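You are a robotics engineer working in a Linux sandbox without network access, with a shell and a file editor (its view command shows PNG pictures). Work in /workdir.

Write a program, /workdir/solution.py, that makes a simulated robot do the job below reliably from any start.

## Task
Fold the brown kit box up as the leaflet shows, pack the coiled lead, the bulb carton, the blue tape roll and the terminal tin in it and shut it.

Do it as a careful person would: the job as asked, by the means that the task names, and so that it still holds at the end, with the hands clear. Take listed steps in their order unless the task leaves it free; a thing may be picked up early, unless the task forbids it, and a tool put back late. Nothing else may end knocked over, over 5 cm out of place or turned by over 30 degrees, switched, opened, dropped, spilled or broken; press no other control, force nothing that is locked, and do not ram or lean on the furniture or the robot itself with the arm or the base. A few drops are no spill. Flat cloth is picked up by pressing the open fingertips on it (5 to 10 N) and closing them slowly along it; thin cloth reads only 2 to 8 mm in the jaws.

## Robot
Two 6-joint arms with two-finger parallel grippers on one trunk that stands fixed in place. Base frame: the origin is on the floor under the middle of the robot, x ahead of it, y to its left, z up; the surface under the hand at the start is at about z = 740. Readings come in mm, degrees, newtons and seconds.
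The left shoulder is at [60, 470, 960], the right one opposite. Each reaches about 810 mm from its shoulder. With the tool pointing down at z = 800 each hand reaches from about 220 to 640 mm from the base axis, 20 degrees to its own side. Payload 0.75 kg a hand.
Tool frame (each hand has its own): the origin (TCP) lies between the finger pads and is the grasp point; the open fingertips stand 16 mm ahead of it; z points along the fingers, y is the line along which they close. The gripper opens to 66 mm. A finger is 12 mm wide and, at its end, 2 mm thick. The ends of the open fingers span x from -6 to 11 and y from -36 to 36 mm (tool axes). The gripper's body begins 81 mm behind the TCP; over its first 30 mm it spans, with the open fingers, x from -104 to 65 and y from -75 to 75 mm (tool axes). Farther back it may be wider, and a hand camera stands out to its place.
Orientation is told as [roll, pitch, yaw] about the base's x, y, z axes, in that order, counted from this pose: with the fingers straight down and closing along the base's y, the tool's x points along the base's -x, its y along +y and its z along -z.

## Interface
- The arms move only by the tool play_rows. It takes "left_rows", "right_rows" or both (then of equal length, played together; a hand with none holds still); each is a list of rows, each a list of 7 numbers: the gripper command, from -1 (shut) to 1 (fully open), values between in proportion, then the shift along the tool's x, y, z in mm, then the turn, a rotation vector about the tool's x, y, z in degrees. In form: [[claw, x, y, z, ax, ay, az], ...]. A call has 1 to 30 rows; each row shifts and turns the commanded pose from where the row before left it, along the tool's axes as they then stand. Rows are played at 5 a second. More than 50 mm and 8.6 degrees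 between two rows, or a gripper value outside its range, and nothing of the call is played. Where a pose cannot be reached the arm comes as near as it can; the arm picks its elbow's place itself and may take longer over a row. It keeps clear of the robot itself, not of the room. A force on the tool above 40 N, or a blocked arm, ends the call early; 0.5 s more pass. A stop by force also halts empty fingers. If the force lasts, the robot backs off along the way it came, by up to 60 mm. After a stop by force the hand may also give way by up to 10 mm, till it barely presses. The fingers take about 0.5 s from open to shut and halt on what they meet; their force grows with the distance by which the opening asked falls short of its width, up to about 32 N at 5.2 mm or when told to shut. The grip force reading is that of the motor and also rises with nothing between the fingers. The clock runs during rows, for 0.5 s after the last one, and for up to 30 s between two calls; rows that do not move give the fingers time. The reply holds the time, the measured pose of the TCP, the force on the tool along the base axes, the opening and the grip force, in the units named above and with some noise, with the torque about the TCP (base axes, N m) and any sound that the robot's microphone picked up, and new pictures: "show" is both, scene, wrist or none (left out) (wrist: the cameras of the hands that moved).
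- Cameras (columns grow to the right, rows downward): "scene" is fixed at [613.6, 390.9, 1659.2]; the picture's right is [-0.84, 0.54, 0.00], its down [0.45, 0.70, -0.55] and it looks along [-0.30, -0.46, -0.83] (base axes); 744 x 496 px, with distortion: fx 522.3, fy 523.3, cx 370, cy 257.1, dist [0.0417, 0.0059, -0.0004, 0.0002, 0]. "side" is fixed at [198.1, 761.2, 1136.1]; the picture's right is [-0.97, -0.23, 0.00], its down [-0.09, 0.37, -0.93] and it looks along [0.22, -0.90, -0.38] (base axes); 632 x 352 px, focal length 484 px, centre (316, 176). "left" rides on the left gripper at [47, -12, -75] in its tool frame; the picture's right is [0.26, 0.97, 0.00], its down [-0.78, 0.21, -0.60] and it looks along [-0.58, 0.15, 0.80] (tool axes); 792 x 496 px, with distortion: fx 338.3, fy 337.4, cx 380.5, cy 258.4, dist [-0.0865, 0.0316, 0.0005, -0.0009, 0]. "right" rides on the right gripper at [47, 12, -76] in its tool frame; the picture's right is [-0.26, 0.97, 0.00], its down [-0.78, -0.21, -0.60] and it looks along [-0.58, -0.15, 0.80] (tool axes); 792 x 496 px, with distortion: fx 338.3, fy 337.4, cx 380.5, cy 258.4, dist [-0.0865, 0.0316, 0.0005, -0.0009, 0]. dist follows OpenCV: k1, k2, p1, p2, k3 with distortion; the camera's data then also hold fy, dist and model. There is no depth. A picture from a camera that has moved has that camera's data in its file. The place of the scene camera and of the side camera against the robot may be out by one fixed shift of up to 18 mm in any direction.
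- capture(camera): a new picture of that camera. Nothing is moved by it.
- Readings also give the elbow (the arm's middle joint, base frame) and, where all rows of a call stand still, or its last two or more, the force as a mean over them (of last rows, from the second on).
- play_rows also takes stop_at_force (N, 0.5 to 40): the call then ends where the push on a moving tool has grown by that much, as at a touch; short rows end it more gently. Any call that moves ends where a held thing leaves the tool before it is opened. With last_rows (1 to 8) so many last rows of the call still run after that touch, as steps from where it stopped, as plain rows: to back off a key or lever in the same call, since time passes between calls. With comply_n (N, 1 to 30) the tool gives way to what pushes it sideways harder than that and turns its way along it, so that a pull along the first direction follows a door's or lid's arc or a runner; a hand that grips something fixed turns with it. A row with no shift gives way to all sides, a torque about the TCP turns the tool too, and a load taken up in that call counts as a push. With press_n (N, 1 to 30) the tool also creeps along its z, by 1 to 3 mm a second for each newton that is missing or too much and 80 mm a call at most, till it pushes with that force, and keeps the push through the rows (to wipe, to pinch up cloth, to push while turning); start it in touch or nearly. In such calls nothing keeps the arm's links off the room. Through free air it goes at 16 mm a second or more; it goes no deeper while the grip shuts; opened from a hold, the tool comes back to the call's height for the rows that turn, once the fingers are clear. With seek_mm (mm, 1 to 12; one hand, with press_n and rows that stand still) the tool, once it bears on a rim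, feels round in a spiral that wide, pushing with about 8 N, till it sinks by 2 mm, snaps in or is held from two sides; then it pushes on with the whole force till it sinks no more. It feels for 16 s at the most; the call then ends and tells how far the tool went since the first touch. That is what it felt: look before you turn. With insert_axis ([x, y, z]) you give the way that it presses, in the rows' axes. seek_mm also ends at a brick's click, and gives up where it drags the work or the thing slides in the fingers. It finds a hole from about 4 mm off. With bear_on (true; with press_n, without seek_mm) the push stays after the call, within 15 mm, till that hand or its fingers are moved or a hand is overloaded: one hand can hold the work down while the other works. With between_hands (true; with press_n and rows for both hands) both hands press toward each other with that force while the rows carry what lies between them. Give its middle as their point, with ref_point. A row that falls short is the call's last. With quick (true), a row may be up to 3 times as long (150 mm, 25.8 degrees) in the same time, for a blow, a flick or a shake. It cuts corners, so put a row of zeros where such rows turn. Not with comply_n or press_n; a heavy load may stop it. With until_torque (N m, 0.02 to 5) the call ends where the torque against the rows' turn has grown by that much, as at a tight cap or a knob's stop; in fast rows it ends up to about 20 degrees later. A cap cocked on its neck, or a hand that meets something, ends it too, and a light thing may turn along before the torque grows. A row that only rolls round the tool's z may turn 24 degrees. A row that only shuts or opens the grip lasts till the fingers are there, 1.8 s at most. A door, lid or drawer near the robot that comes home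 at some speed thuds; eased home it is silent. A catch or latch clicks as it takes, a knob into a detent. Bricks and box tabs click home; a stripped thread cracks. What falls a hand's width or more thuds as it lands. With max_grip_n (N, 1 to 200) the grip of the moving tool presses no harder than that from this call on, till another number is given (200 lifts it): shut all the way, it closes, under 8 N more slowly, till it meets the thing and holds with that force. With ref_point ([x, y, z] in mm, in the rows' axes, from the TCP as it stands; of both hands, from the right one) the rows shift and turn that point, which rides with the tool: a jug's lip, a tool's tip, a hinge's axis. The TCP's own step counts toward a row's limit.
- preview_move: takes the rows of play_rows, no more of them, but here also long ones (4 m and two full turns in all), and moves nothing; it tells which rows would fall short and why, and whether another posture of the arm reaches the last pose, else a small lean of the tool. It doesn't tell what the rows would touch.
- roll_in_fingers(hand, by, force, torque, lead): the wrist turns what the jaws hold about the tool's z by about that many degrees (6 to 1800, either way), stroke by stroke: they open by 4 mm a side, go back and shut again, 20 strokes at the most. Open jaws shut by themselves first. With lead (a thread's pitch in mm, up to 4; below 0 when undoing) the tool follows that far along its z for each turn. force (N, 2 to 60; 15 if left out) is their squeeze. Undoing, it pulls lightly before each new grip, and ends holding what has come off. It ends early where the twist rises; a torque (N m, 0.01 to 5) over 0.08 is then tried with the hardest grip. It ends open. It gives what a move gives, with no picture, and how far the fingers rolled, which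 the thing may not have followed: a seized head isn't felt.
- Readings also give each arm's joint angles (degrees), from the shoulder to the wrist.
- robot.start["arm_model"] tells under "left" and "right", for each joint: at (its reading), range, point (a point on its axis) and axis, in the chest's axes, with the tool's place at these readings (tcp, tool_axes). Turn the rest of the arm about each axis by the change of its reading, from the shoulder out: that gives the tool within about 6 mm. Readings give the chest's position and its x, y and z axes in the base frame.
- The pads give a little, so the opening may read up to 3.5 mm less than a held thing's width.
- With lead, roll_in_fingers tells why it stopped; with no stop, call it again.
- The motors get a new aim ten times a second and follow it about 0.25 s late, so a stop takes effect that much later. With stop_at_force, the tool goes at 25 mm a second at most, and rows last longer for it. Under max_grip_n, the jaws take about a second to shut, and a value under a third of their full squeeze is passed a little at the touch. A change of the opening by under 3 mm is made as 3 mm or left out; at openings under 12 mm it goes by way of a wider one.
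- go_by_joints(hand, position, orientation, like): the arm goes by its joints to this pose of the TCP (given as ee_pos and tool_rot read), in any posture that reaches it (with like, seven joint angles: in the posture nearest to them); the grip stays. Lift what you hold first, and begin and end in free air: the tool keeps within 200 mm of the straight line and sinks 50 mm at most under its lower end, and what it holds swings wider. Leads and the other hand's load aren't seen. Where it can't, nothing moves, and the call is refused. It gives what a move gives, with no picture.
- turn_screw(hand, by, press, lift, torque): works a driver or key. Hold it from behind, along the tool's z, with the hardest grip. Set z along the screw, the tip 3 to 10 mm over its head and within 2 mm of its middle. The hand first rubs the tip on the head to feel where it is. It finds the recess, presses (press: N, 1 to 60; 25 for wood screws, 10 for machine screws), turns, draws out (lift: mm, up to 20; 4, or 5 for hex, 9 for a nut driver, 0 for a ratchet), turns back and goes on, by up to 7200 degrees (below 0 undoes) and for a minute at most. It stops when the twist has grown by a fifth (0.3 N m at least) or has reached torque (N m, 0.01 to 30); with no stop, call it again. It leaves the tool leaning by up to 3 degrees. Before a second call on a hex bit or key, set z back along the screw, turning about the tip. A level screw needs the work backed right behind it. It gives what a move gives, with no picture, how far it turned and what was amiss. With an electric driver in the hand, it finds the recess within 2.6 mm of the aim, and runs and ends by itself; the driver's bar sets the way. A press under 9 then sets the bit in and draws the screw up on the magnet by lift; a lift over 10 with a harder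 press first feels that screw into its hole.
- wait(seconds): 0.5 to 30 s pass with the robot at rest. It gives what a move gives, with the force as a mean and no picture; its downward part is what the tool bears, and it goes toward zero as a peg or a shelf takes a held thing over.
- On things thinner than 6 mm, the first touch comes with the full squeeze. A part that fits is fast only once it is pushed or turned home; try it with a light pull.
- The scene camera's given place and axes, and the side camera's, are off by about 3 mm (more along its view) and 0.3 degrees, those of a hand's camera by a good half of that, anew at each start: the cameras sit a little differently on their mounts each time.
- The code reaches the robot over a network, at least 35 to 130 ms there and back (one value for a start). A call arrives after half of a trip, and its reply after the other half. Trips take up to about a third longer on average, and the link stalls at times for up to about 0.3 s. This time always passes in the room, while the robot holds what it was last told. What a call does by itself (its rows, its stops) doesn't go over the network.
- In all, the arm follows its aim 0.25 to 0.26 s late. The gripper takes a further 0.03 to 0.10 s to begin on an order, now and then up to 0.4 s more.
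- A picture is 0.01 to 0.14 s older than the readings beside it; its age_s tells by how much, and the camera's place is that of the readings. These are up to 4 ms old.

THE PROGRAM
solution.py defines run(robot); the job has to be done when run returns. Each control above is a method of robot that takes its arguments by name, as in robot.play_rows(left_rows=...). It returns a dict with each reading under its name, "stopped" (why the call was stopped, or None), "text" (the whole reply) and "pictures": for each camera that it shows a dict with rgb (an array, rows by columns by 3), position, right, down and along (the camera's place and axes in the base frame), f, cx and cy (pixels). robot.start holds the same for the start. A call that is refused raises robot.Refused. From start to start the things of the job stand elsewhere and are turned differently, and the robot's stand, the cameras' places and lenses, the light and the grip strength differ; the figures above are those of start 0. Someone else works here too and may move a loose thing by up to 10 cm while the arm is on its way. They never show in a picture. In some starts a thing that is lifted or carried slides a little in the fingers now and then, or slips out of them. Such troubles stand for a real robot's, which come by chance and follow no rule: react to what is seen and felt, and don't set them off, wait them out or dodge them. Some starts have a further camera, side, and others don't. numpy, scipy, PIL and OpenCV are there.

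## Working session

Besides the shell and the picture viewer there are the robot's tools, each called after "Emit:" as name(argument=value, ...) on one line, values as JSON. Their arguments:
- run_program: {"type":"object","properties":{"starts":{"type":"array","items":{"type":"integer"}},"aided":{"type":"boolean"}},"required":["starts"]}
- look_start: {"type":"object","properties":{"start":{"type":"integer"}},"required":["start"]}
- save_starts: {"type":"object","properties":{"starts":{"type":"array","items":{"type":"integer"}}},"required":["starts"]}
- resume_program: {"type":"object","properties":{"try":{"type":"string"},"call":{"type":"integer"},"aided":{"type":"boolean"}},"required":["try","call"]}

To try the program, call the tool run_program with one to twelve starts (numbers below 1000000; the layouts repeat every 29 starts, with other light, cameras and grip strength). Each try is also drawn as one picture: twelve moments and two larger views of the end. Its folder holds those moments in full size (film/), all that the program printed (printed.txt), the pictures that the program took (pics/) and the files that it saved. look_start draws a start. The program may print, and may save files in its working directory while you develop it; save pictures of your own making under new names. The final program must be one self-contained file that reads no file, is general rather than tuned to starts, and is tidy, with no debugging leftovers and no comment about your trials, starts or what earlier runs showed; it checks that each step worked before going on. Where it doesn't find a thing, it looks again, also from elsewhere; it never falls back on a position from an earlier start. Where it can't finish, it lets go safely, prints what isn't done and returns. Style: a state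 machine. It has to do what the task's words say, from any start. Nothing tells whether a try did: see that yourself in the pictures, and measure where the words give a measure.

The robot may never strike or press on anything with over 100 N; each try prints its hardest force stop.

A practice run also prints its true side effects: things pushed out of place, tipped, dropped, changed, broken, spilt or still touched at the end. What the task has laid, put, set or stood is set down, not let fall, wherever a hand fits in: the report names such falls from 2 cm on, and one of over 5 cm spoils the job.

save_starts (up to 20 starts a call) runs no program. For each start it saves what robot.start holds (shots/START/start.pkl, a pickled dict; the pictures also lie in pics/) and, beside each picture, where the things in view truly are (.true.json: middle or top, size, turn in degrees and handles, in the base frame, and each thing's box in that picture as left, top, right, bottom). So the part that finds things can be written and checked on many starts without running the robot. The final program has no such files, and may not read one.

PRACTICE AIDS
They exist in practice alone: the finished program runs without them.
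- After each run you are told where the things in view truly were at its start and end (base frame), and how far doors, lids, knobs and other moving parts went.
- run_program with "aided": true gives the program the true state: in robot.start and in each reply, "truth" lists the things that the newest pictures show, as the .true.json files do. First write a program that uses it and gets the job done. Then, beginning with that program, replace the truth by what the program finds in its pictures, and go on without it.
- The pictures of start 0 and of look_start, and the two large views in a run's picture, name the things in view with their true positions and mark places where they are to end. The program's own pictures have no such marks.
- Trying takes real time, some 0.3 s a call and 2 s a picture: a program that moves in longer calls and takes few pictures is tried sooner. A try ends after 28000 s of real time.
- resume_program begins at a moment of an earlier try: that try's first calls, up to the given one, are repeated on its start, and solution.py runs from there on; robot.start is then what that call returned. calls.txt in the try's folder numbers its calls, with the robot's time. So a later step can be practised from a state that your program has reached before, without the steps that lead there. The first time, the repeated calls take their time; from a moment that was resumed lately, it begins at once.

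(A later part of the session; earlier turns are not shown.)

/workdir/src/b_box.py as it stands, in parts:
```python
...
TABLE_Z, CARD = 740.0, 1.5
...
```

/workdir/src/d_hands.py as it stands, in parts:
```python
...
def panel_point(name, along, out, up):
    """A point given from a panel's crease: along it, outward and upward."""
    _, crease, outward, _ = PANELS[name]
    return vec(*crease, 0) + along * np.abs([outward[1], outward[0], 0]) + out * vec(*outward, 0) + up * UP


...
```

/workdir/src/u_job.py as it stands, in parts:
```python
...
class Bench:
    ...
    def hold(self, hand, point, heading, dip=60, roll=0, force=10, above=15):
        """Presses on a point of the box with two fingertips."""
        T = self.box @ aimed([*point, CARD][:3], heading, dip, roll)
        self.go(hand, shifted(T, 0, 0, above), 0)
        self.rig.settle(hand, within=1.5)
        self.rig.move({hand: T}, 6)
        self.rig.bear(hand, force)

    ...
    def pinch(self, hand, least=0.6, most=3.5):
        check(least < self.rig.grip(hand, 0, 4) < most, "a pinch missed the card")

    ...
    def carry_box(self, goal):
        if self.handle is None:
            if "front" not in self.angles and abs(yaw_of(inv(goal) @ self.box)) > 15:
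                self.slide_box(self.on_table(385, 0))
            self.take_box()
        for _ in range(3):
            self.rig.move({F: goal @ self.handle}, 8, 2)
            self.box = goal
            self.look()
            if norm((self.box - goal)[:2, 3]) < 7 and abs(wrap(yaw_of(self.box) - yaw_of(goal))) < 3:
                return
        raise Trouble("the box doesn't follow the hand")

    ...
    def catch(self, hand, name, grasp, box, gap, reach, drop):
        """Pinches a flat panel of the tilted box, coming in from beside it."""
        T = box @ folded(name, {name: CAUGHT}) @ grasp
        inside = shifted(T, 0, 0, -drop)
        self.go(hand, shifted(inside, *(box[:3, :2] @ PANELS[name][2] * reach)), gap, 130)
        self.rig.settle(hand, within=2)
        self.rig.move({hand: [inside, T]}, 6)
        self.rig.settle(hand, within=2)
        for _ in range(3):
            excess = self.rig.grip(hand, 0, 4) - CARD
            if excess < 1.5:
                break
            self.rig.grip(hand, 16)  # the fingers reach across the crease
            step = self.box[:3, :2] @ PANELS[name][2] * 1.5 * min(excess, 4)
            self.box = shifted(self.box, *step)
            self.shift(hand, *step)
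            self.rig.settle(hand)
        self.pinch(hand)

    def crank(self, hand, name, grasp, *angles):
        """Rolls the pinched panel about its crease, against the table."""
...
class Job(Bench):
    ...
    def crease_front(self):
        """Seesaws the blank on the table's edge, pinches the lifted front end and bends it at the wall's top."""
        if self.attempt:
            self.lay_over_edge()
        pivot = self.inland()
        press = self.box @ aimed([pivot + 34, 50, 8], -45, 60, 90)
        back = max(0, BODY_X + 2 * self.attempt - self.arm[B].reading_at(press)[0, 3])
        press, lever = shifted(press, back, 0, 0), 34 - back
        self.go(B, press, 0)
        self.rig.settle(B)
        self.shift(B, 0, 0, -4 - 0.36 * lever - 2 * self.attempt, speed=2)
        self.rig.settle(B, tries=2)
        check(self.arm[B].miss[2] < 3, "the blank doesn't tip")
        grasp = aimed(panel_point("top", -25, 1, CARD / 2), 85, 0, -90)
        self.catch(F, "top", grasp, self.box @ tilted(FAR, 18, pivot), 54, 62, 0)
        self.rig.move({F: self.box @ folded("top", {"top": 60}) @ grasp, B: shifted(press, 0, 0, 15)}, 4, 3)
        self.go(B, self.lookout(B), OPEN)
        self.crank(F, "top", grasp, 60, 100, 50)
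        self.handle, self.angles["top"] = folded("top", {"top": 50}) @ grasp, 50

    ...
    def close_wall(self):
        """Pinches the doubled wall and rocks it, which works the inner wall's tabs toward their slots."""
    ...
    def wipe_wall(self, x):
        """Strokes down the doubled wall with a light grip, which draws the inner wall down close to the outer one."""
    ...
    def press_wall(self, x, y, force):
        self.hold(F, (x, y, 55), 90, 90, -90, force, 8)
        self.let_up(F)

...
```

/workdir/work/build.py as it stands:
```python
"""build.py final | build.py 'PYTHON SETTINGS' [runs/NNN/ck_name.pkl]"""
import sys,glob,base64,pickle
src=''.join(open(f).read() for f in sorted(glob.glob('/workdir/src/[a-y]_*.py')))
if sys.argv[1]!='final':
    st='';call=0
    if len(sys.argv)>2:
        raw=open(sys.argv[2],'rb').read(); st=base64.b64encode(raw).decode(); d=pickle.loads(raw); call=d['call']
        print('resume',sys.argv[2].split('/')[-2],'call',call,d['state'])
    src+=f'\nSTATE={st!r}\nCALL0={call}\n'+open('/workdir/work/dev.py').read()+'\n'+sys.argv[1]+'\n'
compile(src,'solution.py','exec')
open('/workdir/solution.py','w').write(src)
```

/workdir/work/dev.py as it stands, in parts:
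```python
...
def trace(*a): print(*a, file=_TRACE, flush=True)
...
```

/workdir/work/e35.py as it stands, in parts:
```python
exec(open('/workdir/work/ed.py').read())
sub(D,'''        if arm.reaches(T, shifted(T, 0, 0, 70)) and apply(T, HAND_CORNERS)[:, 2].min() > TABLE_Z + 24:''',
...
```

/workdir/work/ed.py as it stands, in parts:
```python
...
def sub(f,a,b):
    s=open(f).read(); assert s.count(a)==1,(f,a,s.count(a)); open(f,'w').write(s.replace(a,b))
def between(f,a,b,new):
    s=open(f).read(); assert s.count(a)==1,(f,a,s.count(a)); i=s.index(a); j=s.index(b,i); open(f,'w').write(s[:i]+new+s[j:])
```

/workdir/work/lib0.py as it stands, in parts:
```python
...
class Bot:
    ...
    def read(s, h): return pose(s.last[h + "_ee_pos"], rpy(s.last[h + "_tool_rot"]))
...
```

```bash
cd /workdir; for r in 058_start84 058_start111 058_start86 058_start74; do echo == $r;  awk '/^\[05/,/^\[06/' runs/$r/trace.txt | grep -v "settle" | cut -c1-170; done
```

```text
== 058_start84
[05 @142 262s] get hold of the blank
  143 crease_front.go | B [103.3  51.8   8.2] m[0.2 1.8 0.2] w0.0
  145 crease_front.shift | B [101.1  48.1  -6.4] m[-1.9 -1.9  1. ] w0.0
  148 crease_front.catch.go | F [ -18.2 -196.8   34.4] m[1.7 4.4 3.4] w53.6
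  150 crease_front.catch | F [ -23.6 -138.8   31.7] m[-3.7  0.4  0.7] w53.6
  152 crease_front.catch.grip | F [ -19.5 -137.3   30.8] m[ 0.4  1.8 -0.1] w3.2
  153 crease_front.catch.grip | F [ -19.7 -137.6   30.8] m[ 0.2  1.5 -0.1] w16.9
  154 crease_front.catch.shift | F [ -17.6 -137.3   30.2] m[ 2.3  1.9 -0.8] w15.1
  157 crease_front.catch.grip | F [ -20.7 -139.9   31.1] m[-0.8 -0.7  0.1] w1.4
  158 crease_front.catch.pinch.grip | F [ -20.7 -139.9   31.2] m[-0.8 -0.7  0.2] w1.4
  159 crease_front | F [ -30.1 -137.8    4.4] m[-5.1  1.   2.8] w1.4 | B [104.2  54.2  23. ] m[1.2 1.6 0. ] w0.0
  160 crease_front.go | B [ 32.5 155.6 203.7] m[-0.7  0.6  3.7] w65.9
  161 crease_front.crank | F [ -25.4 -136.8    2.3] m[-0.4  2.1  0.8] w1.4
[06 @161 307s] raise the far side
== 058_start111
[05 @106 201s] get hold of the blank
  107 crease_front.go | B [104.3  50.8   8.4] m[0.4 0.8 0.4] w0.0
  108 crease_front.shift | B [101.4  47.7  -5.7] m[-2.5 -2.3  2.6] w0.0
  111 crease_front.catch.go | F [ -22.4 -198.3   33.5] m[-2.4  2.9  3. ] w54.0
  113 crease_front.catch | F [ -21.6 -138.8   30.4] m[-1.6  0.4 -0.1] w54.0
  114 crease_front.catch.grip | F [ -22.2 -136.8   30.4] m[-2.2  2.4 -0.1] w4.0
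  115 crease_front.catch.grip | F [ -22.9 -137.5   30.8] m[-3.   1.6  0.3] w16.2
  116 crease_front.catch.shift | F [ -17.7 -137.5   28.7] m[ 2.2  1.6 -1.8] w16.2
  123 crease_front.catch.grip | F [ -20.  -139.2   32.3] m[-0.  -0.   1.8] w3.0
  124 crease_front.catch.grip | F [ -20.2 -139.3   32.4] m[-0.3 -0.1  1.9] w16.0
  125 crease_front.catch.shift | F [ -19.2 -138.5   31.3] m[0.8 0.7 0.8] w16.2
  127 crease_front.catch.grip | F [ -19.3 -139.4   31.1] m[ 0.6 -0.2  0.6] w2.0
  128 crease_front.catch.pinch.grip | F [ -19.3 -139.4   31.2] m[ 0.6 -0.2  0.7] w1.8
  129 crease_front | F [ -27.9 -137.4    4.6] m[-2.9  1.4  3. ] w1.5 | B [104.3  56.2  22.5] m[ 0.4  0.2 -0.5] w0.0
  130 crease_front.go | B [ 33.2 154.5 202.1] m[-1.9 -0.4  2.1] w65.8
  131 crease_front.crank | F [ -25.1 -137.9    2.4] m[-0.1  1.   0.9] w1.5
[06 @131 256s] raise the far side
== 058_start86
[05 @104 193s] get hold of the blank
  105 crease_front.go | B [108.4  49.4   7.5] m[ 1.  -0.6 -0.5] w0.0
  109 crease_front.shift | B [104.2  46.9  -6.8] m[-3.2 -3.1  1.5] w0.0
  111 crease_front.catch.go | F [ -21.4 -198.3   33. ] m[-1.6  2.9  1.4] w53.9
  113 crease_front.catch | F [ -21.7 -138.6   32. ] m[-1.9  0.5  0.4] w53.9
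  115 crease_front.catch.grip | F [ -19.  -138.5   31.8] m[0.8 0.6 0.2] w2.2
  116 crease_front.catch.pinch.grip | F [ -19.1 -138.6   31.8] m[0.7 0.5 0.2] w2.2
  117 crease_front | F [ -27.  -138.2    5.8] m[-2.   0.6  4.2] w1.9 | B [109.6  51.2  20.8] m[ 2.2  1.2 -2.2] w0.0
  118 crease_front.go | B [ 30.6 155.2 202.9] m[-1.4  0.2  2.9] w66.0
  119 crease_front.crank | F [ -24.9 -138.1    2.5] m[0.1 0.8 1. ] w1.8
[06 @119 227s] raise the far side
== 058_start74
[05 @134 238s] get hold of the blank
  135 crease_front.go | B [105.6  49.6   7.5] m[-2.3 -0.5 -0.5] w0.0
  138 crease_front.shift | B [107.5  48.1  -5.2] m[-0.4 -1.9  2.5] w0.0
  141 crease_front.catch.go | F [ -21.1 -198.8   33.6] m[-1.5  2.3  1.4] w53.6
  144 crease_front.catch | F [ -21.3 -140.3   31.6] m[-1.6 -1.2 -0.7] w53.6
  146 crease_front.catch.grip | F [ -20.1 -138.2   32.4] m[-0.4  1.   0.2] w1.9
  147 crease_front.catch.pinch.grip | F [ -20.1 -138.1   32.4] m[-0.4  1.1  0.2] w1.9
  148 crease_front | F [ -28.5 -137.     4.5] m[-3.5  1.8  2.9] w1.9 | B [106.6  50.6  21.2] m[-1.3  0.6 -1.8] w0.0
  149 crease_front.go | B [ 34.6 154.5 201.2] m[-0.3 -0.5  1.2] w65.9
  150 crease_front.crank | F [ -26.3 -136.9    2.6] m[-1.3  2.1  1.1] w1.5
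[06 @150 273s] raise the far side
```

```bash
cd /workdir; cat > /tmp/s1.py <<'P'
import glob,re,os
for d in sorted(glob.glob('runs/0[345]*')):
    f=d+'/trace.txt'
    if not os.path.exists(f): continue
    L=open(f).read().split('\n')
    i=[k for k,l in enumerate(L) if l.startswith('[05 ')]
    if not i: continue
    i=i[0]
    prev=[l for l in L[:i] if l.startswith('   look')]
    err=re.search(r'err \[(.*?)\]',prev[-1]).group(1).split() if prev else None
    out=[];sh=0;res=''
    for l in L[i+1:]:
        m=re.search(r'crease_front.catch.(pinch.)?grip \| F \[(.*?)\] m\[(.*?)\] w([\d.]+)',l)
        if m and float(m.group(4))<12:
            y=float(m.group(2).split()[1]);w=float(m.group(4))
            out.append(f'{y-sh:.1f}:{w}')
            if not m.group(1) and w-1.5>=1.5: sh+=1.5*min(w-1.5,4)
        m=re.search(r'crease_front.crank \| F .* w([\d.]+)',l)
        if m: out.append('crank '+m.group(1))
        if 'TROUBLE' in l: res=l[:60];break
        if l.startswith('   look'): res=l.split('|')[1]+' '+re.search(r'moved \[.*?\]',l).group(0);break
    print(d[5:],err and err[1],' '.join(out),res)
P
python3 /tmp/s1.py
```

```text
045_start5 -1.2     TROUBLE 147 stopped in row 1 (left hand): the force on th
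046_start5 -1.5   inner=39 moved [ 1.  37.7 -2.9]
048_start5 None   top=49 moved [-4.  -1.1 -0.8]
050_start0 0.5   top=46 inner=4 moved [-0.9  4.4 -0.7]
050_start3 -0.2   top=48 moved [-0.4 -0.3 -1.1]
050_start8 3.6   top=49 moved [ 0.   2.7 -0.9]
052_start59 0.9   top=48 moved [ 1.6  3.6 -0.8]
052_start60 0.8   top=49 moved [-0.4 -3.6 -0.2]
052_start61 -2.6   top=47 moved [ 1.4  0.1 -0.8]
052_start62 -2.5     TROUBLE 185 a hand fell short ['crease_front', 'go', 'mov
052_start64 0.   top=48 moved [ 3.   2.4 -1.2]
052_start65 -1.7   top=48 moved [-2.4  2.6 -0.9]
052_start66 1.9   top=48 moved [ 2.  -0.4 -1.4]
052_start67 0.4   top=49 moved [-1.2  2.3 -1. ]
052_start76 -0.9   top=48 moved [ 2.2  1.8 -0.4]
052_start83 1.7     TROUBLE 233 a hand fell short ['crease_front', 'go', 'mov
052_start85 1.   top=49 moved [-0.1  1.1 -1. ]
053_start59 1. -136.2:3.9    TROUBLE 152 a pinch missed the card ['crease_front', 'cat
053_start61 -2.1 -135.8:2.4 crank 1.6  top=49 moved [ 1.   0.8 -0.7]
053_start62 -2.5 -135.5:1.9 crank 1.7  top=48 moved [ 3.   1.3 -0.8]
053_start67 0.5 -137.6:1.7 crank 1.6  top=48 moved [ 1.   2.7 -1.4]
053_start68 -1.3 -136.7:2.0 crank 1.7  top=48 moved [ 2.5 -1.9 -1.2]
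053_start69 -5. -137.9:2.3 crank 1.7  top=48 moved [-3.6 -0.7 -1. ]
053_start70 2. -136.6:1.9 crank 1.5  top=49 moved [-1.9 -0.2 -0.5]
053_start71 -0.6 -136.3:2.7 crank 1.5  top=49 moved [-3.2  0.2 -0.4]
053_start72 -7.7 -135.8:4.5    TROUBLE 140 a pinch missed the card ['crease_front', 'cat
053_start76 -1. -135.1:2.2 crank 1.7  top=48 moved [ 0.8  2.  -0.2]
053_start77 -4.9 -136.7:1.8 crank 1.8  top=50 moved [ 1.1 -2.8 -0.7]
053_start83 1. -136.2:1.8 crank 1.5  top=49 moved [-4.7  0.3 -0.8]
054_start59 1.4 -137.9:2.4 -137.9:2.4 crank 1.9  top=48 moved [ 0.   1.7 -1.2]
054_start61 -2.6 -137.9:1.9 -137.9:1.9 crank 1.6  top=47 moved [ 0.4 -1.3 -0.9]
054_start62 -1.7 -139.0:2.3 -138.8:2.3 crank 1.9  top=48 moved [-3.8  2.  -0.2]
054_start68 -3.1 -137.7:2.0 -137.7:2.0 crank 1.8  top=47 moved [ 3.  -1.8 -0.5]
054_start70 1.6 -138.4:1.7 -138.5:1.7 crank 1.5  top=48 moved [ 1.6 -3.5 -1. ]
054_start72 -11.3 -138.3:3.2 -142.6:2.0 -142.5:2.0 crank 1.8  top=48 moved [ 4.1  8.3 -2.3]
054_start73 -1.4 -138.7:3.3 -141.4:1.7 -141.4:1.7 crank 1.7  top=49 moved [-1.  -0.4 -0.9]
054_start74 -1.5 -139.1:1.9 -139.1:1.9 crank 1.5  top=48 moved [ 0.8 -1.1 -0.6]
054_start75 -0.4 -138.9:2.0 -138.7:1.7 crank 1.7  top=48 moved [ 0.2 -0.6 -1. ]
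054_start76 -0. -138.6:1.9 -138.5:1.8 crank 1.7  top=48 moved [ 3.7 -0.4 -0.8]
054_start77 -4.9 -137.5:1.8 -137.5:1.8 crank 1.8  top=49 moved [-3.9 -3.9 -0.5]
054_start82 -2.8 -138.7:1.8 -138.6:1.8 crank 1.8  top=48 moved [ 6.7 -0.4 -0.7]
055_start70 1.8 -139.1:1.9 -139.0:1.9 crank 1.5  top=48 moved [-0.2 -2.1 -0.6]
055_start72 -6.7 -137.6:2.5 -137.6:2.5 crank 1.8  top=49 moved [-0.2  3.1 -1. ]
055_start73 -1.5 -138.6:2.3 -138.6:2.3 crank 1.7  top=49 moved [-0.1  1.  -0.8]
055_start74 -2.2 -138.5:1.9 -138.4:1.9 crank 1.5  top=48 moved [ 1.8 -2.4 -1.2]
055_start76 -1.2 -138.3:1.9 -138.2:1.9 crank 1.7  top=47 moved [ 0.5 -0.3 -1. ]
055_start78 0.9 -137.1:1.7 -137.1:1.7 crank 1.7  top=49 moved [-0.1 -5.1 -0.6]
055_start79 1. -137.4:1.8 -137.4:1.8 crank 1.8  top=47 moved [ 1.1  2.3 -0.3]
055_start80 -1.3 -138.4:2.5 -138.4:2.3 crank 1.9  top=49 moved [ 0.4  1.9 -1. ]
055_start81 -0.9 -138.3:2.4 -138.2:2.4 crank 1.7  top=49 moved [-3.2 -0.1 -0.6]
055_start84 1. -138.5:1.8 -138.5:1.8 crank 1.4  top=48 moved [-1.1 -0.4 -0.4]
055_start87 -0.1 -137.2:2.2 -137.2:2.2 crank 1.6  top=49 moved [ 2.6  0.8 -0.9]
058_start111 -2.8 -136.8:4.0 -142.9:3.0 -145.4:2.0 -145.4:1.8 crank 1.5  inner=47 moved [ 2.7  4.1 -0.1]
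058_start74 -1.8 -138.2:1.9 -138.1:1.9 crank 1.5  top=48 moved [-2.6 -1.3 -0.5]
058_start76 -0.9 -138.6:1.9 -138.4:1.8 crank 1.7  top=48 moved [ 1.9 -2.  -1.5]
058_start84 -0. -137.3:3.2 -142.5:1.4 -142.5:1.4 crank 1.4  top=3 inner=46 moved [ 4.4  4.5 -0.6]
058_start86 -1.2 -138.5:2.2 -138.6:2.2 crank 1.8  top=48 moved [-1.8  0.5  0.1]
058_start87 0.1 -137.8:1.8 -137.9:1.8 crank 1.6  top=47 moved [ 0.6 -0.5 -1.6]
058_start88 1.9 -137.8:2.1 -137.8:2.1 crank 1.7  top=48 moved [-1.1 -1.7 -0.6]
058_start89 0.7 -138.2:1.8 -138.0:1.8 crank 1.6    TROUBLE 180 stopped in row 4 (left hand): the force on th
058_start92 -1. -138.5:1.8 -138.4:1.8 crank 1.5  top=48 moved [ 3.1  0.3 -0.9]
058_start93 -1.4 -138.5:2.6 -138.4:2.6 crank 1.9  top=48 moved [ 2.2  1.9 -1.1]
058_start96 2.7 -137.6:2.2 -137.6:2.2 crank 1.4  top=48 moved [-1.2  2.  -0.9]
```

```bash
cd /workdir; cat > /tmp/s2.py <<'P'
import glob,re,os
for d in sorted(glob.glob('runs/0[45]*')):
    f=d+'/trace.txt'
    if not os.path.exists(f): continue
    L=open(f).read().split('\n')
    i=[k for k,l in enumerate(L) if l.startswith('[11 ')]
    if not i: continue
    out=[];pend=''
    for l in L[i[0]+1:]:
        if l.startswith('[13') or l.startswith('[12_1'): break
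        if 'TEXT' in l and 'click' in l: pend+='C'*l.count('click')
        m=re.search(r'\d+ (\S+) \| F \[(.*?)\] m\[(.*?)\] w([\d.]+)',l)
        if m:
            n=m.group(1)
            if n in('roll_in.close_wall','roll_in.close_wall.grip') and float(m.group(4))<25: out.append(m.group(4)+pend)
            elif n=='latch.press_wall.hold.bear': out.append('P'+m.group(2).split()[2]+pend)
            elif n=='latch.wipe_wall.grip' and float(m.group(4))<25: out.append('W'+m.group(4)+pend)
            elif pend: out.append(n.split('.')[-2]+pend)
            pend=''
        if l.startswith('   look') and out: out.append(' '.join(re.findall(r'(?:top|inner)=\d+',l))+' '+re.search(r'err \[.*?\]',l).group(0))
    print(d[5:],' '.join(out))
P
python3 /tmp/s2.py
```

```text
049_start5 roll_inCC top=83 inner=96 err [-1.2 -2.1  0.3]
050_start0 roll_inCC top=84 inner=95 err [-2.3  1.7  0. ]
050_start3 roll_inCC top=83 inner=96 err [-1.4  0.3  0.4]
050_start8 roll_inCC top=84 inner=96 err [-4.3  5.  -0.2]
052_start59 roll_inCC top=84 inner=96 err [ 3.6  2.1 -0.1]
052_start60 roll_inCC top=83 inner=96 err [ 4.5  1.8 -0.3]
052_start61 holdCC top=95 inner=84 err [-2.1 -2.2  0.2]
052_start64 bearCC top=85 inner=94 err [ 1.1 -0.6  0.8]
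052_start65 roll_inCC top=83 inner=96 err [-1.6 -0.8  0.7]
052_start66 roll_inCC top=84 inner=95 err [-4.4  2.4 -0.4]
052_start67 roll_inCC top=84 inner=96 err [-5.4  1.3 -0.5]
052_start76 
052_start85 roll_inCC top=84 inner=96 err [-2.   1.6 -0.1]
053_start59 P56.1 P55.6 P55.5 P55.4 top=71 inner=107 err [3.1 2.1 0.3] top=71 inner=107 err [3.  2.2 0.3]
053_start61 P54.4CC top=84 inner=95 err [-2.1 -1.9  0.6]Traceback (most recent call last):
  File "/tmp/s2.py", line 18, in <module>
    elif pend: out.append(n.split('.')[-2]+pend)
                          ~~~~~~~~~~~~^^^^
IndexError: list index out of range
```

```bash
cd /workdir; sed -i "s/n.split('.')\[-2\]/n.split('.')[-1]/; s/0\[45\]\*/05[3-9]*/" /tmp/s2.py; python3 /tmp/s2.py; for r in 058_start86 058_start84 058_start74; do echo; echo == $r;  awk '/^\[11/,/^\[1(2_1|3)/' runs/$r/trace.txt | grep -v "settle\|raise_front\|views_from" | cut -c1-110 | head -34; done
```

```text
053_start59 P56.1 P55.6 P55.5 P55.4 top=71 inner=107 err [3.1 2.1 0.3] top=71 inner=107 err [3.  2.2 0.3]
053_start61 P54.4CC top=84 inner=95 err [-2.1 -1.9  0.6]
053_start62 roll_inCC top=84 inner=96 err [-1.8 -1.3 -0.1]
053_start67 roll_inCC top=83 inner=96 err [-5.3  1.1 -0.2]
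053_start68 roll_inCC top=84 inner=95 err [ 2.7 -1.   0.4]
053_start69 P54.1CC top=91 inner=89 err [-1.  -4.7  0.5]
053_start70 roll_inCC top=83 inner=96 err [-3.8  3.   0.1]
053_start71 roll_inCC top=83 inner=96 err [ 3.  -0.7 -0.2]
053_start76 roll_inCC top=83 inner=96 err [-1.6  0.1 -0.4]
053_start77 roll_inCC top=83 inner=96 err [-5.1 -4.2  0.9]
053_start83 roll_inCC top=84 inner=96 err [-5.4  2.3 -0.2]
054_start59 20.2 9.9 7.8 P54.9CC top=86 inner=93 err [ 3.   1.8 -0. ]
054_start61 20.0 9.5 7.6 holdCC P54.5 top=89 inner=90 err [-2.2 -2.3  0. ]
054_start62 21.1 9.3 7.6CC top=83 inner=96 err [-1.5 -1.1  0.6]
054_start68 20.2 9.4 7.5 P55.2 W7.2 P55.8 W7.4 P54.7CC top=87 inner=92 err [ 3.1 -1.8 -0.3]
054_start70 16.8 9.2 7.5CC top=84 inner=96 err [-3.9  2.2 -0.7]
054_start72 21.0 10.0 7.8 holdCC P54.4 top=94 inner=85 err [  9.3 -10.3   1.7]
054_start73 17.2 9.2 7.6CC top=83 inner=96 err [-6.2 -0.6  0.5]
054_start75 19.1 9.2 7.6CC top=83 inner=96 err [ 3.1 -0.4  0.9]
054_start76 19.4 9.4 7.4 P53.9CC top=87 inner=92 err [-1.8  1.1 -0.1]
054_start77 18.4 9.4 7.6CC top=82 inner=97 err [-4.9 -5.   0.6]
054_start82 19.9 9.4 7.3CC top=84 inner=95 err [-2.7 -3.   0.4]
055_start70 7.5 9.5 7.5 P53.6CC top=87 inner=92 err [-3.9  2.3 -0.4]
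055_start72 20.8 10.5 7.8 P53.7CC top=88 inner=91 err [ 7.1 -6.2  0.7]
055_start73 18.2 8.9 7.6CC top=84 inner=96 err [-6.9 -1.8  0.2]
055_start78 7.2 9.6 7.5 P54.6CC top=84 inner=95 err [-4.4  2.  -0.9]
055_start79 19.9 9.4 7.3CC top=84 inner=95 err [ 3.2  1.4 -0.1]
055_start80 21.4 11.8 11.8 9.7 7.8CC top=83 inner=96 err [ 5.2  0.3 -0.1]
055_start81 19.0 8.8 7.8CC top=83 inner=96 err [-2.9 -0.3 -0.3]
055_start84 17.6 9.4 7.6CC top=83 inner=97 err [ 3.4  0.9 -0.2]
058_start111 7.5 9.5 7.2 P56.1 top=32 inner=71 err [ -3.  -34.3   0.7]
058_start74 20.0 8.9 7.8CC top=83 inner=96 err [ 0.4 -1.8  0.9]
058_start76 19.8 9.2 7.4CC top=83 inner=96 err [-1.9  0.9 -0.3]
058_start84 7.2 9.4 7.2 P53.8 top=32 inner=71 err [  3.1 -27.1   0.6]
058_start86 20.1 9.6 8.5 P55.6 W8.1 P55.2 W9.9 P54.6 top=56 inner=56 err [  3.1 -23.7   0.1]
058_start87 20.2 9.4 7.4CC top=85 inner=95 err [-2.1  1.3  0. ]
058_start88 20.3 9.3 7.8 holdCC P52.3 top=90 inner=89 err [1.7 2.  0.2]
058_start89 16.1 9.6 7.8CC top=83 inner=96 err [ 2.9  1.3 -0.3]
058_start92 19.2 9.0 7.5CC top=83 inner=96 err [-1.2 -0.9  0.3]
058_start93 20.2 13.1 13.8 9.6 8.0CC top=84 inner=96 err [ 1.8 -1.5  0.6]
058_start96 19.8 9.0 7.6CC top=84 inner=96 err [-4.3  3.5 -0.7]

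== 058_start86
[11 @280 618s] roll the front wall in
  299 roll_in.go | F [ -17.5 -164.9   45.5] m[-2.5  3.1  1.5] w14.1
  300 roll_in.stroke | F [-18.5 -76.   63.2] m[-3.5  0.1  0.6] w55.5
  301 roll_in.stroke | F [-17.3 -67.8  35.5] m[-2.3 -1.4  0.2] w56.4
  302 roll_in.stroke | F [-19.  -70.6  27.7] m[-4.  -1.8  1.9] w42.9
  303 roll_in.stroke | F [-19.2 -73.9  22. ] m[-4.2 -0.7  1.7] w29.8
  304 roll_in.stroke | F [-19.6 -78.1  19.9] m[-4.6  0.6  3.8] w19.2
  305 roll_in | F [-20.1 -77.6  18.2] m[-5.1 -1.6  7.2] w20.6
  306 roll_in.close_wall.grip | F [-20.3 -77.7  18.2] m[-5.3 -1.7  7.2] w20.1
  307 roll_in.close_wall | F [-22.1 -81.8  19.5] m[-7.1 -5.8  5.5] w9.6
  308 roll_in.close_wall | F [-22.3 -82.9  18.5] m[-7.3 -1.7  4.5] w8.5
  309 roll_in.close_wall.grip | F [-18.4 -79.8  14.6] m[-3.4  1.4  0.6] w29.8
  310 roll_in.close_wall.shift | F [-16.2 -79.8  83. ] m[-1.2  1.4  4. ] w29.8
[12 @310 684s] latch the front wall
  311 latch.press_wall.hold.go | F [-17.7 -79.1  64.4] m[-2.7  2.4  1.4] w0.0
  316 latch.press_wall.hold | F [-15.1 -81.2  55.8] m[-0.1  0.3  0.8] w0.0
  317 latch.press_wall.hold.bear | F [-15.2 -81.3  55.6] m[-0.2  0.2  0.6] w0.0
  318 latch.press_wall.let_up.bear | F [-15.1 -81.2  55.8] m[-0.1  0.3  0.8] w0.0
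  319 latch.press_wall.let_up.shift | F [-13.3 -82.4  75.7] m[ 1.7 -0.9  0.7] w0.0
  320 latch.wipe_wall.go | F [-13.4 -83.1  71.5] m[ 1.6 -0.6  0.5] w28.1
  321 latch.wipe_wall | F [-13.6 -82.3  27.5] m[1.4 0.2 1.5] w28.1
  323 latch.wipe_wall.grip | F [-14.4 -83.   23.1] m[ 0.6 -0.5 -2.9] w8.1
  324 latch.wipe_wall.bear | F [-12.6 -83.5  13.7] m[  2.4  -1.  -12.3] w8.4
  325 latch.wipe_wall.bear | F [-11.1 -84.4  13.5] m[  3.9  -1.9 -12.5] w7.4
  326 latch.wipe_wall.grip | F [-12.5 -85.3  13.7] m[  2.5  -2.8 -12.3] w28.4
  327 latch.wipe_wall.shift | F [-16.  -82.3  74.6] m[-1.   0.2 -1.4] w28.4
  328 latch.press_wall.hold.go | F [-47.1 -82.2  62.1] m[-2.1 -0.7 -0.9] w0.0
  332 latch.press_wall.hold | F [-45.6 -81.8  55.7] m[-0.6 -0.3  0.7] w0.0
  333 latch.press_wall.hold.bear | F [-45.8 -81.5  55.2] m[-0.8 -0.   0.2] w0.0
  334 latch.press_wall.let_up.bear | F [-45.8 -81.5  55.3] m[-0.8 -0.   0.3] w0.0
  335 latch.press_wall.let_up.shift | F [-44.4 -81.   74.6] m[ 0.6  0.5 -0.4] w0.0
  336 latch.wipe_wall.go | F [-43.3 -82.1  68.7] m[ 1.7  0.4 -2.3] w28.1
  339 latch.wipe_wall | F [-47.3 -82.9  24.7] m[-2.3 -0.4 -1.3] w28.1
  346 latch.wipe_wall.grip | F [-45.9 -82.5  26.6] m[-0.9 -0.   0.6] w9.9

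== 058_start84
[11 @308 682s] roll the front wall in
  330 roll_in.go | F [ -15.8 -165.4   45.3] m[-0.8  2.6  1.3] w14.0
  331 roll_in.stroke | F [-17.2 -76.2  64. ] m[-2.2 -0.1  1.4] w55.4
  332 roll_in.stroke | F [-17.2 -67.7  36. ] m[-2.2 -1.3  0.7] w55.4
  333 roll_in.stroke | F [-17.3 -69.2  26.6] m[-2.3 -0.5  0.8] w43.2
  334 roll_in.stroke | F [-17.2 -71.2  25.1] m[-2.2  2.   4.8] w30.6
  335 roll_in.stroke | F [-17.2 -75.7  22.5] m[-2.2  3.   6.4] w20.2
  336 roll_in | F [-18.6 -78.3  12.7] m[-3.6 -2.3  1.7] w16.9
  337 roll_in.close_wall.grip | F [-19.2 -81.8  10.2] m[-4.2 -5.8 -0.8] w7.2
  338 roll_in.close_wall | F [-14.9 -82.5  11.3] m[ 0.1 -0.1 -2.7] w9.4
  339 roll_in.close_wall | F [-16.  -84.2  12.5] m[-1.  -2.9 -1.5] w7.2
  340 roll_in.close_wall.grip | F [-15.4 -79.1  14.6] m[-0.4  2.2  0.6] w30.2
  341 roll_in.close_wall.shift | F [-15.4 -78.9  80.9] m[-0.4  2.4  1.9] w30.2
[12 @341 755s] latch the front wall
  342 latch.press_wall.hold.go | F [-16.9 -82.2  62.5] m[-1.9 -0.7 -0.5] w0.0
  349 latch.press_wall.hold | F [-13.6 -80.3  56.2] m[1.4 1.2 1.2] w0.0
  350 latch.press_wall.hold.bear | F [-13.5 -79.5  53.8] m[ 1.5  2.  -1.2] w0.0
  351 latch.press_wall.let_up.bear | F [-13.5 -79.5  54. ] m[ 1.5  2.  -1. ] w0.0
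  352 latch.press_wall.let_up.shift | F [-14.4 -79.2  74.7] m[ 0.6  2.3 -0.3] w0.0
  353 latch.wipe_wall.go | F [-15.2 -78.7  71.4] m[-0.2  3.8  0.4] w28.1
  356 latch.wipe_wall | F [-16.6 -81.6  50. ] m[-1.6  0.9 24. ] w29.9
   TEXT 357 stops so far: 1, the hardest at 40 N
   STOPPED 357 stopped in row 1 (left hand): the force on the tool passed its limit at 40 N (the readings are 
  357 latch.wipe_wall.grip | F [-16.9 -81.9  50.9] m[0. 0. 0.] w28.4
   TROUBLE 357 stopped in row 1 (left hand): the force on the tool passed its limit at 40 N (the readings are 
   TEXT 358 stops so far: 1, the hardest at 40 N
  358 recover.release_all.bear | B [-4.  22.9  3.2] m[-1.5 -1.8  0.5] w0.0
   TEXT 359 stops so far: 1, the hardest at 40 N
  359 recover.release_all.grip | B [-4.6 23.3  3.3] m[-2.1 -1.4  0.6] w14.0
   TEXT 360 stops so far: 1, the hardest at 40 N
  360 recover.release_all | B [-0.2 53.7 70.8] m[-0.6  0.5  4.2] w14.0
   TEXT 361 stops so far: 1, the hardest at 40 N
  361 recover.release_all.grip | F [-17.3 -81.9  51.1] m[-0.3  0.1  0.2] w42.1
   TEXT 362 stops so far: 1, the hardest at 40 N

== 058_start74
[11 @292 648s] roll the front wall in
  310 roll_in.go | F [ -14.9 -162.8   46.1] m[0.1 5.2 2.1] w14.1
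  311 roll_in.stroke | F [-15.  -75.5  62.8] m[0.  0.6 0.2] w55.9
  312 roll_in.stroke | F [-15.  -66.2  34.5] m[-0.   0.3 -0.8] w53.6
  313 roll_in.stroke | F [-16.  -68.7  26.2] m[-1.   0.   0.4] w41.4
  314 roll_in.stroke | F [-14.3 -72.7  18.6] m[ 0.7  0.4 -1.6] w30.0
  315 roll_in.stroke | F [-12.8 -75.9  16.6] m[2.2 2.8 0.6] w20.0
  316 roll_in | F [-13.8 -75.2  15.5] m[1.2 0.8 4.5] w21.1
  317 roll_in.close_wall.grip | F [-14.4 -75.3  15.5] m[0.6 0.7 4.5] w20.0
  318 roll_in.close_wall | F [-18.  -78.9  16.6] m[-3.  -2.9  2.6] w8.9
   TEXT 319 heard: click, click
  319 roll_in.close_wall | F [-17.7 -80.6  15.6] m[-2.7  0.9  1.6] w7.8
  320 roll_in.close_wall.grip | F [-17.3 -81.3  15.8] m[-2.3  0.3  1.8] w29.6
  321 roll_in.close_wall.shift | F [-13.9 -78.8  81.4] m[1.1 2.8 2.4] w29.6
[12 @321 714s] latch the front wall
  322 latch.let_up.bear | B [-4.2 25.3  3.7] m[-4.2 -0.7  2.2] w0.0
  323 latch.let_up.shift | B [-3.2 23.8 26.3] m[-3.2 -2.2  4.8] w0.0
   look 328: moved [-3.8  1.8 -1.2] err [ 0.4 -1.8  0.9] ['336/0.008'] | Sf=90 Sn=90 EfF=90 EnF=90 EfB=88 EnB=
[13 @328 731s] raise the far wing
```

```bash
cd /workdir; cat > work/e36.py <<'P'
exec(open('/workdir/work/ed.py').read())
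between(U,"        for _ in range(3):\n            excess","        self.pinch(hand)\n\n    def crank","")
sub(U,"        self.pinch(hand)\n\n    def crank","        self.pinch(hand, most=9)\n\n    def crank")
sub(U,'panel_point("top", -25, 1, CARD / 2)','panel_point("top", -25, OUT, CARD / 2)')
P
cat work/ed.py; python3 work/e36.py; sed -n '/def catch/,/def crank/p' src/u_job.py; python3 work/build.py 'OUT=-2; STOP="raise the near side"; SNAP={"crank"}' runs/058_start111/ck_05.pkl
```

```text
import os
os.chdir('/workdir')
A,Bx,C,D,U,DEV=('src/a_core.py','src/b_box.py','src/c_vision.py','src/d_hands.py','src/u_job.py','work/dev.py')
def sub(f,a,b):
    s=open(f).read(); assert s.count(a)==1,(f,a,s.count(a)); open(f,'w').write(s.replace(a,b))
def between(f,a,b,new):
    s=open(f).read(); assert s.count(a)==1,(f,a,s.count(a)); i=s.index(a); j=s.index(b,i); open(f,'w').write(s[:i]+new+s[j:])
    def catch(self, hand, name, grasp, box, gap, reach, drop):
        """Pinches a flat panel of the tilted box, coming in from beside it."""
        T = box @ folded(name, {name: CAUGHT}) @ grasp
        inside = shifted(T, 0, 0, -drop)
        self.go(hand, shifted(inside, *(box[:3, :2] @ PANELS[name][2] * reach)), gap, 130)
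        self.rig.settle(hand, within=2)
        self.rig.move({hand: [inside, T]}, 6)
        self.rig.settle(hand, within=2)
        self.pinch(hand, most=9)

    def crank(self, hand, name, grasp, *angles):
resume 058_start111 call 106 get hold of the blank
```

Emit:
resume_program(try="058_start111", call=106, aided=true)

```text
start 111: the program ran to its end; ended at 271 s after 41 calls; force stops 0; side effects: kit box roll is still touched; kit box inner is still touched; picture: runs/059_start111/film.png
truly, at the start (base frame, mm): brown kit box middle [432.0, -51.0, 741.0], turned 173.0 degrees; coiled lead middle [551.0, 259.0, 750.0], turned -21.0 degrees; brown kit box inside top [432.0, -53.0, 742.0], turned 173.0 degrees; bulb carton middle [468.0, 216.0, 754.0], turned 120.0 degrees; blue tape roll middle [344.0, 300.0, 749.0], turned -144.0 degrees; terminal tin middle [590.0, -418.0, 750.0], turned -132.0 degrees; brown kit box back wall middle [418.0, -162.0, 741.0], turned to -0.0 degrees (shut 90.0, open 0.0); brown kit box right back ear middle [307.0, -148.0, 741.0], turned to 0.0 degrees (shut 90.0, open 0.0); brown kit box lid middle [405.0, -269.0, 741.0], turned to 0.0 degrees (shut 90.0, open 0.0); brown kit box right lid wing middle [303.0, -260.0, 741.0], turned to 0.0 degrees (shut 90.0, open 0.0); brown kit box right side middle [320.0, -37.0, 741.0], turned to -0.0 degrees (shut 90.0, open 0.0); brown kit box left back ear middle [530.0, -176.0, 741.0], turned to 0.0 degrees (shut 90.0, open 0.0); brown kit box left lid wing middle [507.0, -285.0, 741.0], turned to 0.0 degrees (shut 90.0, open 0.0); brown kit box left side middle [544.0, -65.0, 741.0], turned to -0.0 degrees (shut 90.0, open 0.0); brown kit box lid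 flap middle [393.0, -371.0, 741.0], turned to 0.0 degrees (shut 90.0, open 0.0); brown kit box right front ear middle [335.0, 74.0, 741.0], turned to -0.0 degrees (shut 90.0, open 0.0)
truly, at the end (base frame, mm): brown kit box middle [381.0, -68.0, 741.0], turned -179.0 degrees; coiled lead middle [522.0, 336.0, 750.0], turned -14.0 degrees; brown kit box inside top [381.0, -69.0, 743.0], turned -179.0 degrees; bulb carton middle [449.0, 398.0, 754.0], turned 140.0 degrees; blue tape roll middle [358.0, 410.0, 749.0], turned -124.0 degrees; terminal tin middle [590.0, -418.0, 750.0], turned -132.0 degrees; brown kit box wall top middle [379.0, 72.0, 744.0], turned to 49.0 degrees (shut 90.0, open 0.0); brown kit box inner wall middle [379.0, 91.0, 766.0], turned to 1.0 degrees (shut 90.0, open 0.0); brown kit box front wall middle [380.0, 44.0, 741.0], turned to -0.0 degrees (shut 90.0, open 0.0); brown kit box left front ear middle [484.0, 46.0, 761.0], turned to 0.1 degrees (shut 90.0, open 0.0); brown kit box right front ear middle [268.0, 43.0, 741.0], turned to 0.1 degrees (shut 90.0, open 0.0); brown kit box left side middle [486.0, -66.0, 761.0], turned to 46.8 degrees (shut 90.0, open 0.0); brown kit box right side middle [269.0, -69.0, 741.0], turned to -0.2 degrees (shut 90.0, open 0.0); brown kit box back wall middle [383.0, -180.0, 741.0], turned to -0.0 degrees (shut 90.0, open 0.0); brown kit box lid middle [384.0, -287.0, 741.0], turned to -0.0 degrees (shut 90.0, open 0.0); brown kit box right back ear middle [271.0, -181.0, 741.0], turned to 0.0 degrees (shut 90.0, open 0.0)
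truly, parts that move: brown kit box back wall turns from 90 (shut) to 0 (open) degrees: -0 at the start, -0.1 to -0 on the way, -0 at the end; brown kit box right back ear turns from 90 (shut) to 0 (open) degrees: 0 at the start, 0 to 0 on the way, 0 at the end; brown kit box lid turns from 90 (shut) to 0 (open) degrees: 0 at the start, 0 to 0.1 on the way, -0 at the end; brown kit box right lid wing turns from 90 (shut) to 0 (open) degrees: 0 at the start, 0 to 0.1 on the way, 0.1 at the end; brown kit box right side turns from 90 (shut) to 0 (open) degrees: -0 at the start, -9.6 to -0 on the way, -0.2 at the end; brown kit box left back ear turns from 90 (shut) to 0 (open) degrees: 0 at the start, 0 to 0 on the way, 0 at the end; brown kit box left lid wing turns from 90 (shut) to 0 (open) degrees: 0 at the start, 0 to 0.4 on the way, 0.4 at the end; brown kit box left side turns from 90 (shut) to 0 (open) degrees: -0 at the start, -0 to 69.6 on the way, 46.8 at the end
```

```bash
cd /workdir; awk '/^\[05/,/^\[07/' runs/059_start111/trace.txt | grep -v "settle" | cut -c1-150 | head -16; python3 work/build.py 'OUT=-5; STOP="raise the near side"; SNAP={"crank"}' runs/058_start111/ck_05.pkl
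```

```text
[05 @106 202s] get hold of the blank
  107 crease_front.go | B [102.6  50.7   9.4] m[-1.3  0.7  1.4] w0.0
  113 crease_front.shift | B [102.3  46.9  -6.8] m[-1.6 -3.1  1.5] w0.0
  116 crease_front.catch.go | F [ -22.  -194.6   31.1] m[-1.6  3.9  2.1] w54.0
  119 crease_front.catch | F [ -22.7 -137.8   28. ] m[-2.2 -1.3 -1.1] w54.0
  121 crease_front.catch.pinch.grip | F [ -21.  -136.5   27.8] m[-0.6  0.  -1.3] w2.0
  122 crease_front | F [ -28.4 -135.1    2.2] m[-3.4  2.2  3.1] w2.0 | B [103.5  51.5  22.1] m[-0.4  1.5 -0.9] w0.0
  123 crease_front.go | B [ 36.  154.1 199.6] m[ 1.  -0.8 -0.4] w65.8
  124 crease_front.crank | F [ -27.  -134.2    2.5] m[-2.   2.8  3.3] w1.8
      true [ 1.3  4.9 -1.9] tilt 0 top=48
[06 @125 237s] raise the far side
  126 raise_panel.carry_box | F [ -43.  -106.9    2.2] m[-4.2 -0.   3. ] w1.8
  127 raise_panel.carry_box.look.views_from.go | B [ 32.2 154.7 198.8] m[ 0.8 -0.3 -1.2] w65.8
   look 128: moved [-5.5 -0.8 -0.6] err [-4.  -3.6  0.9] ['115/0.006'] | top=48
  129 raise_panel | F [ -14.5 -135.2   31.3] m[-0.8  1.2  1.6] w1.8
  130 raise_panel.catch.go | B [-124.5   27.6   68.2] m[-0.6 -2.4 -1.6] w65.8
resume 058_start111 call 106 get hold of the blank
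```

Emit:
resume_program(try="058_start111", call=106, aided=true)

```text
start 111: the program ran to its end; ended at 267 s after 35 calls; force stops 0; side effects: kit box roll is still touched; kit box inner is still touched; picture: runs/060_start111/film.png
truly, at the start (base frame, mm): brown kit box middle [432.0, -51.0, 741.0], turned 173.0 degrees; coiled lead middle [551.0, 259.0, 750.0], turned -21.0 degrees; brown kit box inside top [432.0, -53.0, 742.0], turned 173.0 degrees; bulb carton middle [468.0, 216.0, 754.0], turned 120.0 degrees; blue tape roll middle [344.0, 300.0, 749.0], turned -144.0 degrees; terminal tin middle [590.0, -418.0, 750.0], turned -132.0 degrees; brown kit box back wall middle [418.0, -162.0, 741.0], turned to -0.0 degrees (shut 90.0, open 0.0); brown kit box right back ear middle [307.0, -148.0, 741.0], turned to 0.0 degrees (shut 90.0, open 0.0); brown kit box lid middle [405.0, -269.0, 741.0], turned to 0.0 degrees (shut 90.0, open 0.0); brown kit box right lid wing middle [303.0, -260.0, 741.0], turned to 0.0 degrees (shut 90.0, open 0.0); brown kit box right side middle [320.0, -37.0, 741.0], turned to -0.0 degrees (shut 90.0, open 0.0); brown kit box left back ear middle [530.0, -176.0, 741.0], turned to 0.0 degrees (shut 90.0, open 0.0); brown kit box left lid wing middle [507.0, -285.0, 741.0], turned to 0.0 degrees (shut 90.0, open 0.0); brown kit box left side middle [544.0, -65.0, 741.0], turned to -0.0 degrees (shut 90.0, open 0.0); brown kit box lid flap middle [393.0, -371.0, 741.0], turned to 0.0 degrees (shut 90.0, open 0.0); brown kit box right front ear middle [335.0, 74.0, 741.0], turned to -0.0 degrees (shut 90.0, open 0.0)
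truly, at the end (base frame, mm): brown kit box middle [379.0, -69.0, 741.0], turned 180.0 degrees; coiled lead middle [522.0, 336.0, 750.0], turned -14.0 degrees; brown kit box inside top [379.0, -70.0, 743.0], turned 180.0 degrees; bulb carton middle [449.0, 398.0, 754.0], turned 140.0 degrees; blue tape roll middle [358.0, 410.0, 749.0], turned -124.0 degrees; terminal tin middle [590.0, -418.0, 750.0], turned -132.0 degrees; brown kit box inner wall middle [379.0, 90.0, 765.0], turned to 0.9 degrees (shut 90.0, open 0.0); brown kit box wall top middle [379.0, 71.0, 743.0], turned to 48.7 degrees (shut 90.0, open 0.0); brown kit box front wall middle [379.0, 43.0, 741.0], turned to -0.1 degrees (shut 90.0, open 0.0); brown kit box left front ear middle [483.0, 43.0, 760.0], turned to 0.1 degrees (shut 90.0, open 0.0); brown kit box right front ear middle [267.0, 44.0, 741.0], turned to 0.1 degrees (shut 90.0, open 0.0); brown kit box left side middle [483.0, -69.0, 761.0], turned to 46.9 degrees (shut 90.0, open 0.0); brown kit box right side middle [266.0, -68.0, 741.0], turned to -0.8 degrees (shut 90.0, open 0.0); brown kit box back wall middle [379.0, -181.0, 741.0], turned to 0.0 degrees (shut 90.0, open 0.0); brown kit box lid middle [378.0, -288.0, 741.0], turned to -0.0 degrees (shut 90.0, open 0.0); brown kit box right back ear middle [266.0, -180.0, 741.0], turned to 0.0 degrees (shut 90.0, open 0.0)
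truly, parts that move: brown kit box back wall turns from 90 (shut) to 0 (open) degrees: -0 at the start, -1.1 to 0.1 on the way, 0 at the end; brown kit box right back ear turns from 90 (shut) to 0 (open) degrees: 0 at the start, 0 to 0 on the way, 0 at the end; brown kit box lid turns from 90 (shut) to 0 (open) degrees: 0 at the start, 0 to 0.1 on the way, -0 at the end; brown kit box right lid wing turns from 90 (shut) to 0 (open) degrees: 0 at the start, 0 to 0.1 on the way, 0.1 at the end; brown kit box right side turns from 90 (shut) to 0 (open) degrees: -0 at the start, -14.1 to -0 on the way, -0.8 at the end; brown kit box left back ear turns from 90 (shut) to 0 (open) degrees: 0 at the start, 0 to 0 on the way, 0 at the end; brown kit box left lid wing turns from 90 (shut) to 0 (open) degrees: 0 at the start, 0 to 0.1 on the way, 0.1 at the end; brown kit box left side turns from 90 (shut) to 0 (open) degrees: -0 at the start, -0 to 70.1 on the way, 46.9 at the end
```

```bash
cd /workdir; awk '/^\[05/,/^\[07/' runs/060_start111/trace.txt | grep -v "settle" | cut -c1-150 | head -16
```

```text
[05 @106 202s] get hold of the blank
  107 crease_front.go | B [102.4  50.6   9.4] m[-1.5  0.6  1.4] w0.0
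  114 crease_front.shift | B [101.9  47.4  -6.7] m[-2.  -2.6  1.5] w0.0
  117 crease_front.catch.go | F [ -24.4 -193.    29.2] m[-3.5  2.9  1.5] w54.0
  121 crease_front.catch | F [ -21.5 -135.3   26.3] m[-0.6 -1.3 -1.3] w54.0
  122 crease_front.catch.pinch.grip | F [ -21.9 -133.3   27.2] m[-1.   0.7 -0.4] w3.0
  123 crease_front | F [ -27.4 -132.6    2.1] m[-2.4  3.2  5.7] w3.2 | B [106.8  53.1  20.7] m[ 2.9  3.1 -2.3] w0.0
  124 crease_front.go | B [ 34.7 153.5 199.1] m[-0.3 -1.4 -0.9] w65.8
  125 crease_front.crank | F [ -28.9 -132.6    2.4] m[-3.9  2.5  5.5] w1.5
      true [ 4.3  5.8 -1.9] tilt 0 top=49
[06 @126 239s] raise the far side
  127 raise_panel.carry_box | F [ -43.5 -103.5    2.2] m[-4.8  1.4  5.3] w1.5
  128 raise_panel.carry_box.look.views_from.go | B [ 31.5 154.7 199.6] m[ 0.2 -0.2 -0.4] w65.8
   look 129: moved [-1.7  2.4 -0.6] err [-4.2 -3.4  0.9] ['106/0.006'] | top=49
  130 raise_panel | F [ -20.1 -136.2   31.5] m[-2.1  1.4  3.8] w1.8
  131 raise_panel.catch.go | B [-124.3   28.8   67.1] m[-0.3 -1.2 -1.8] w65.8
```

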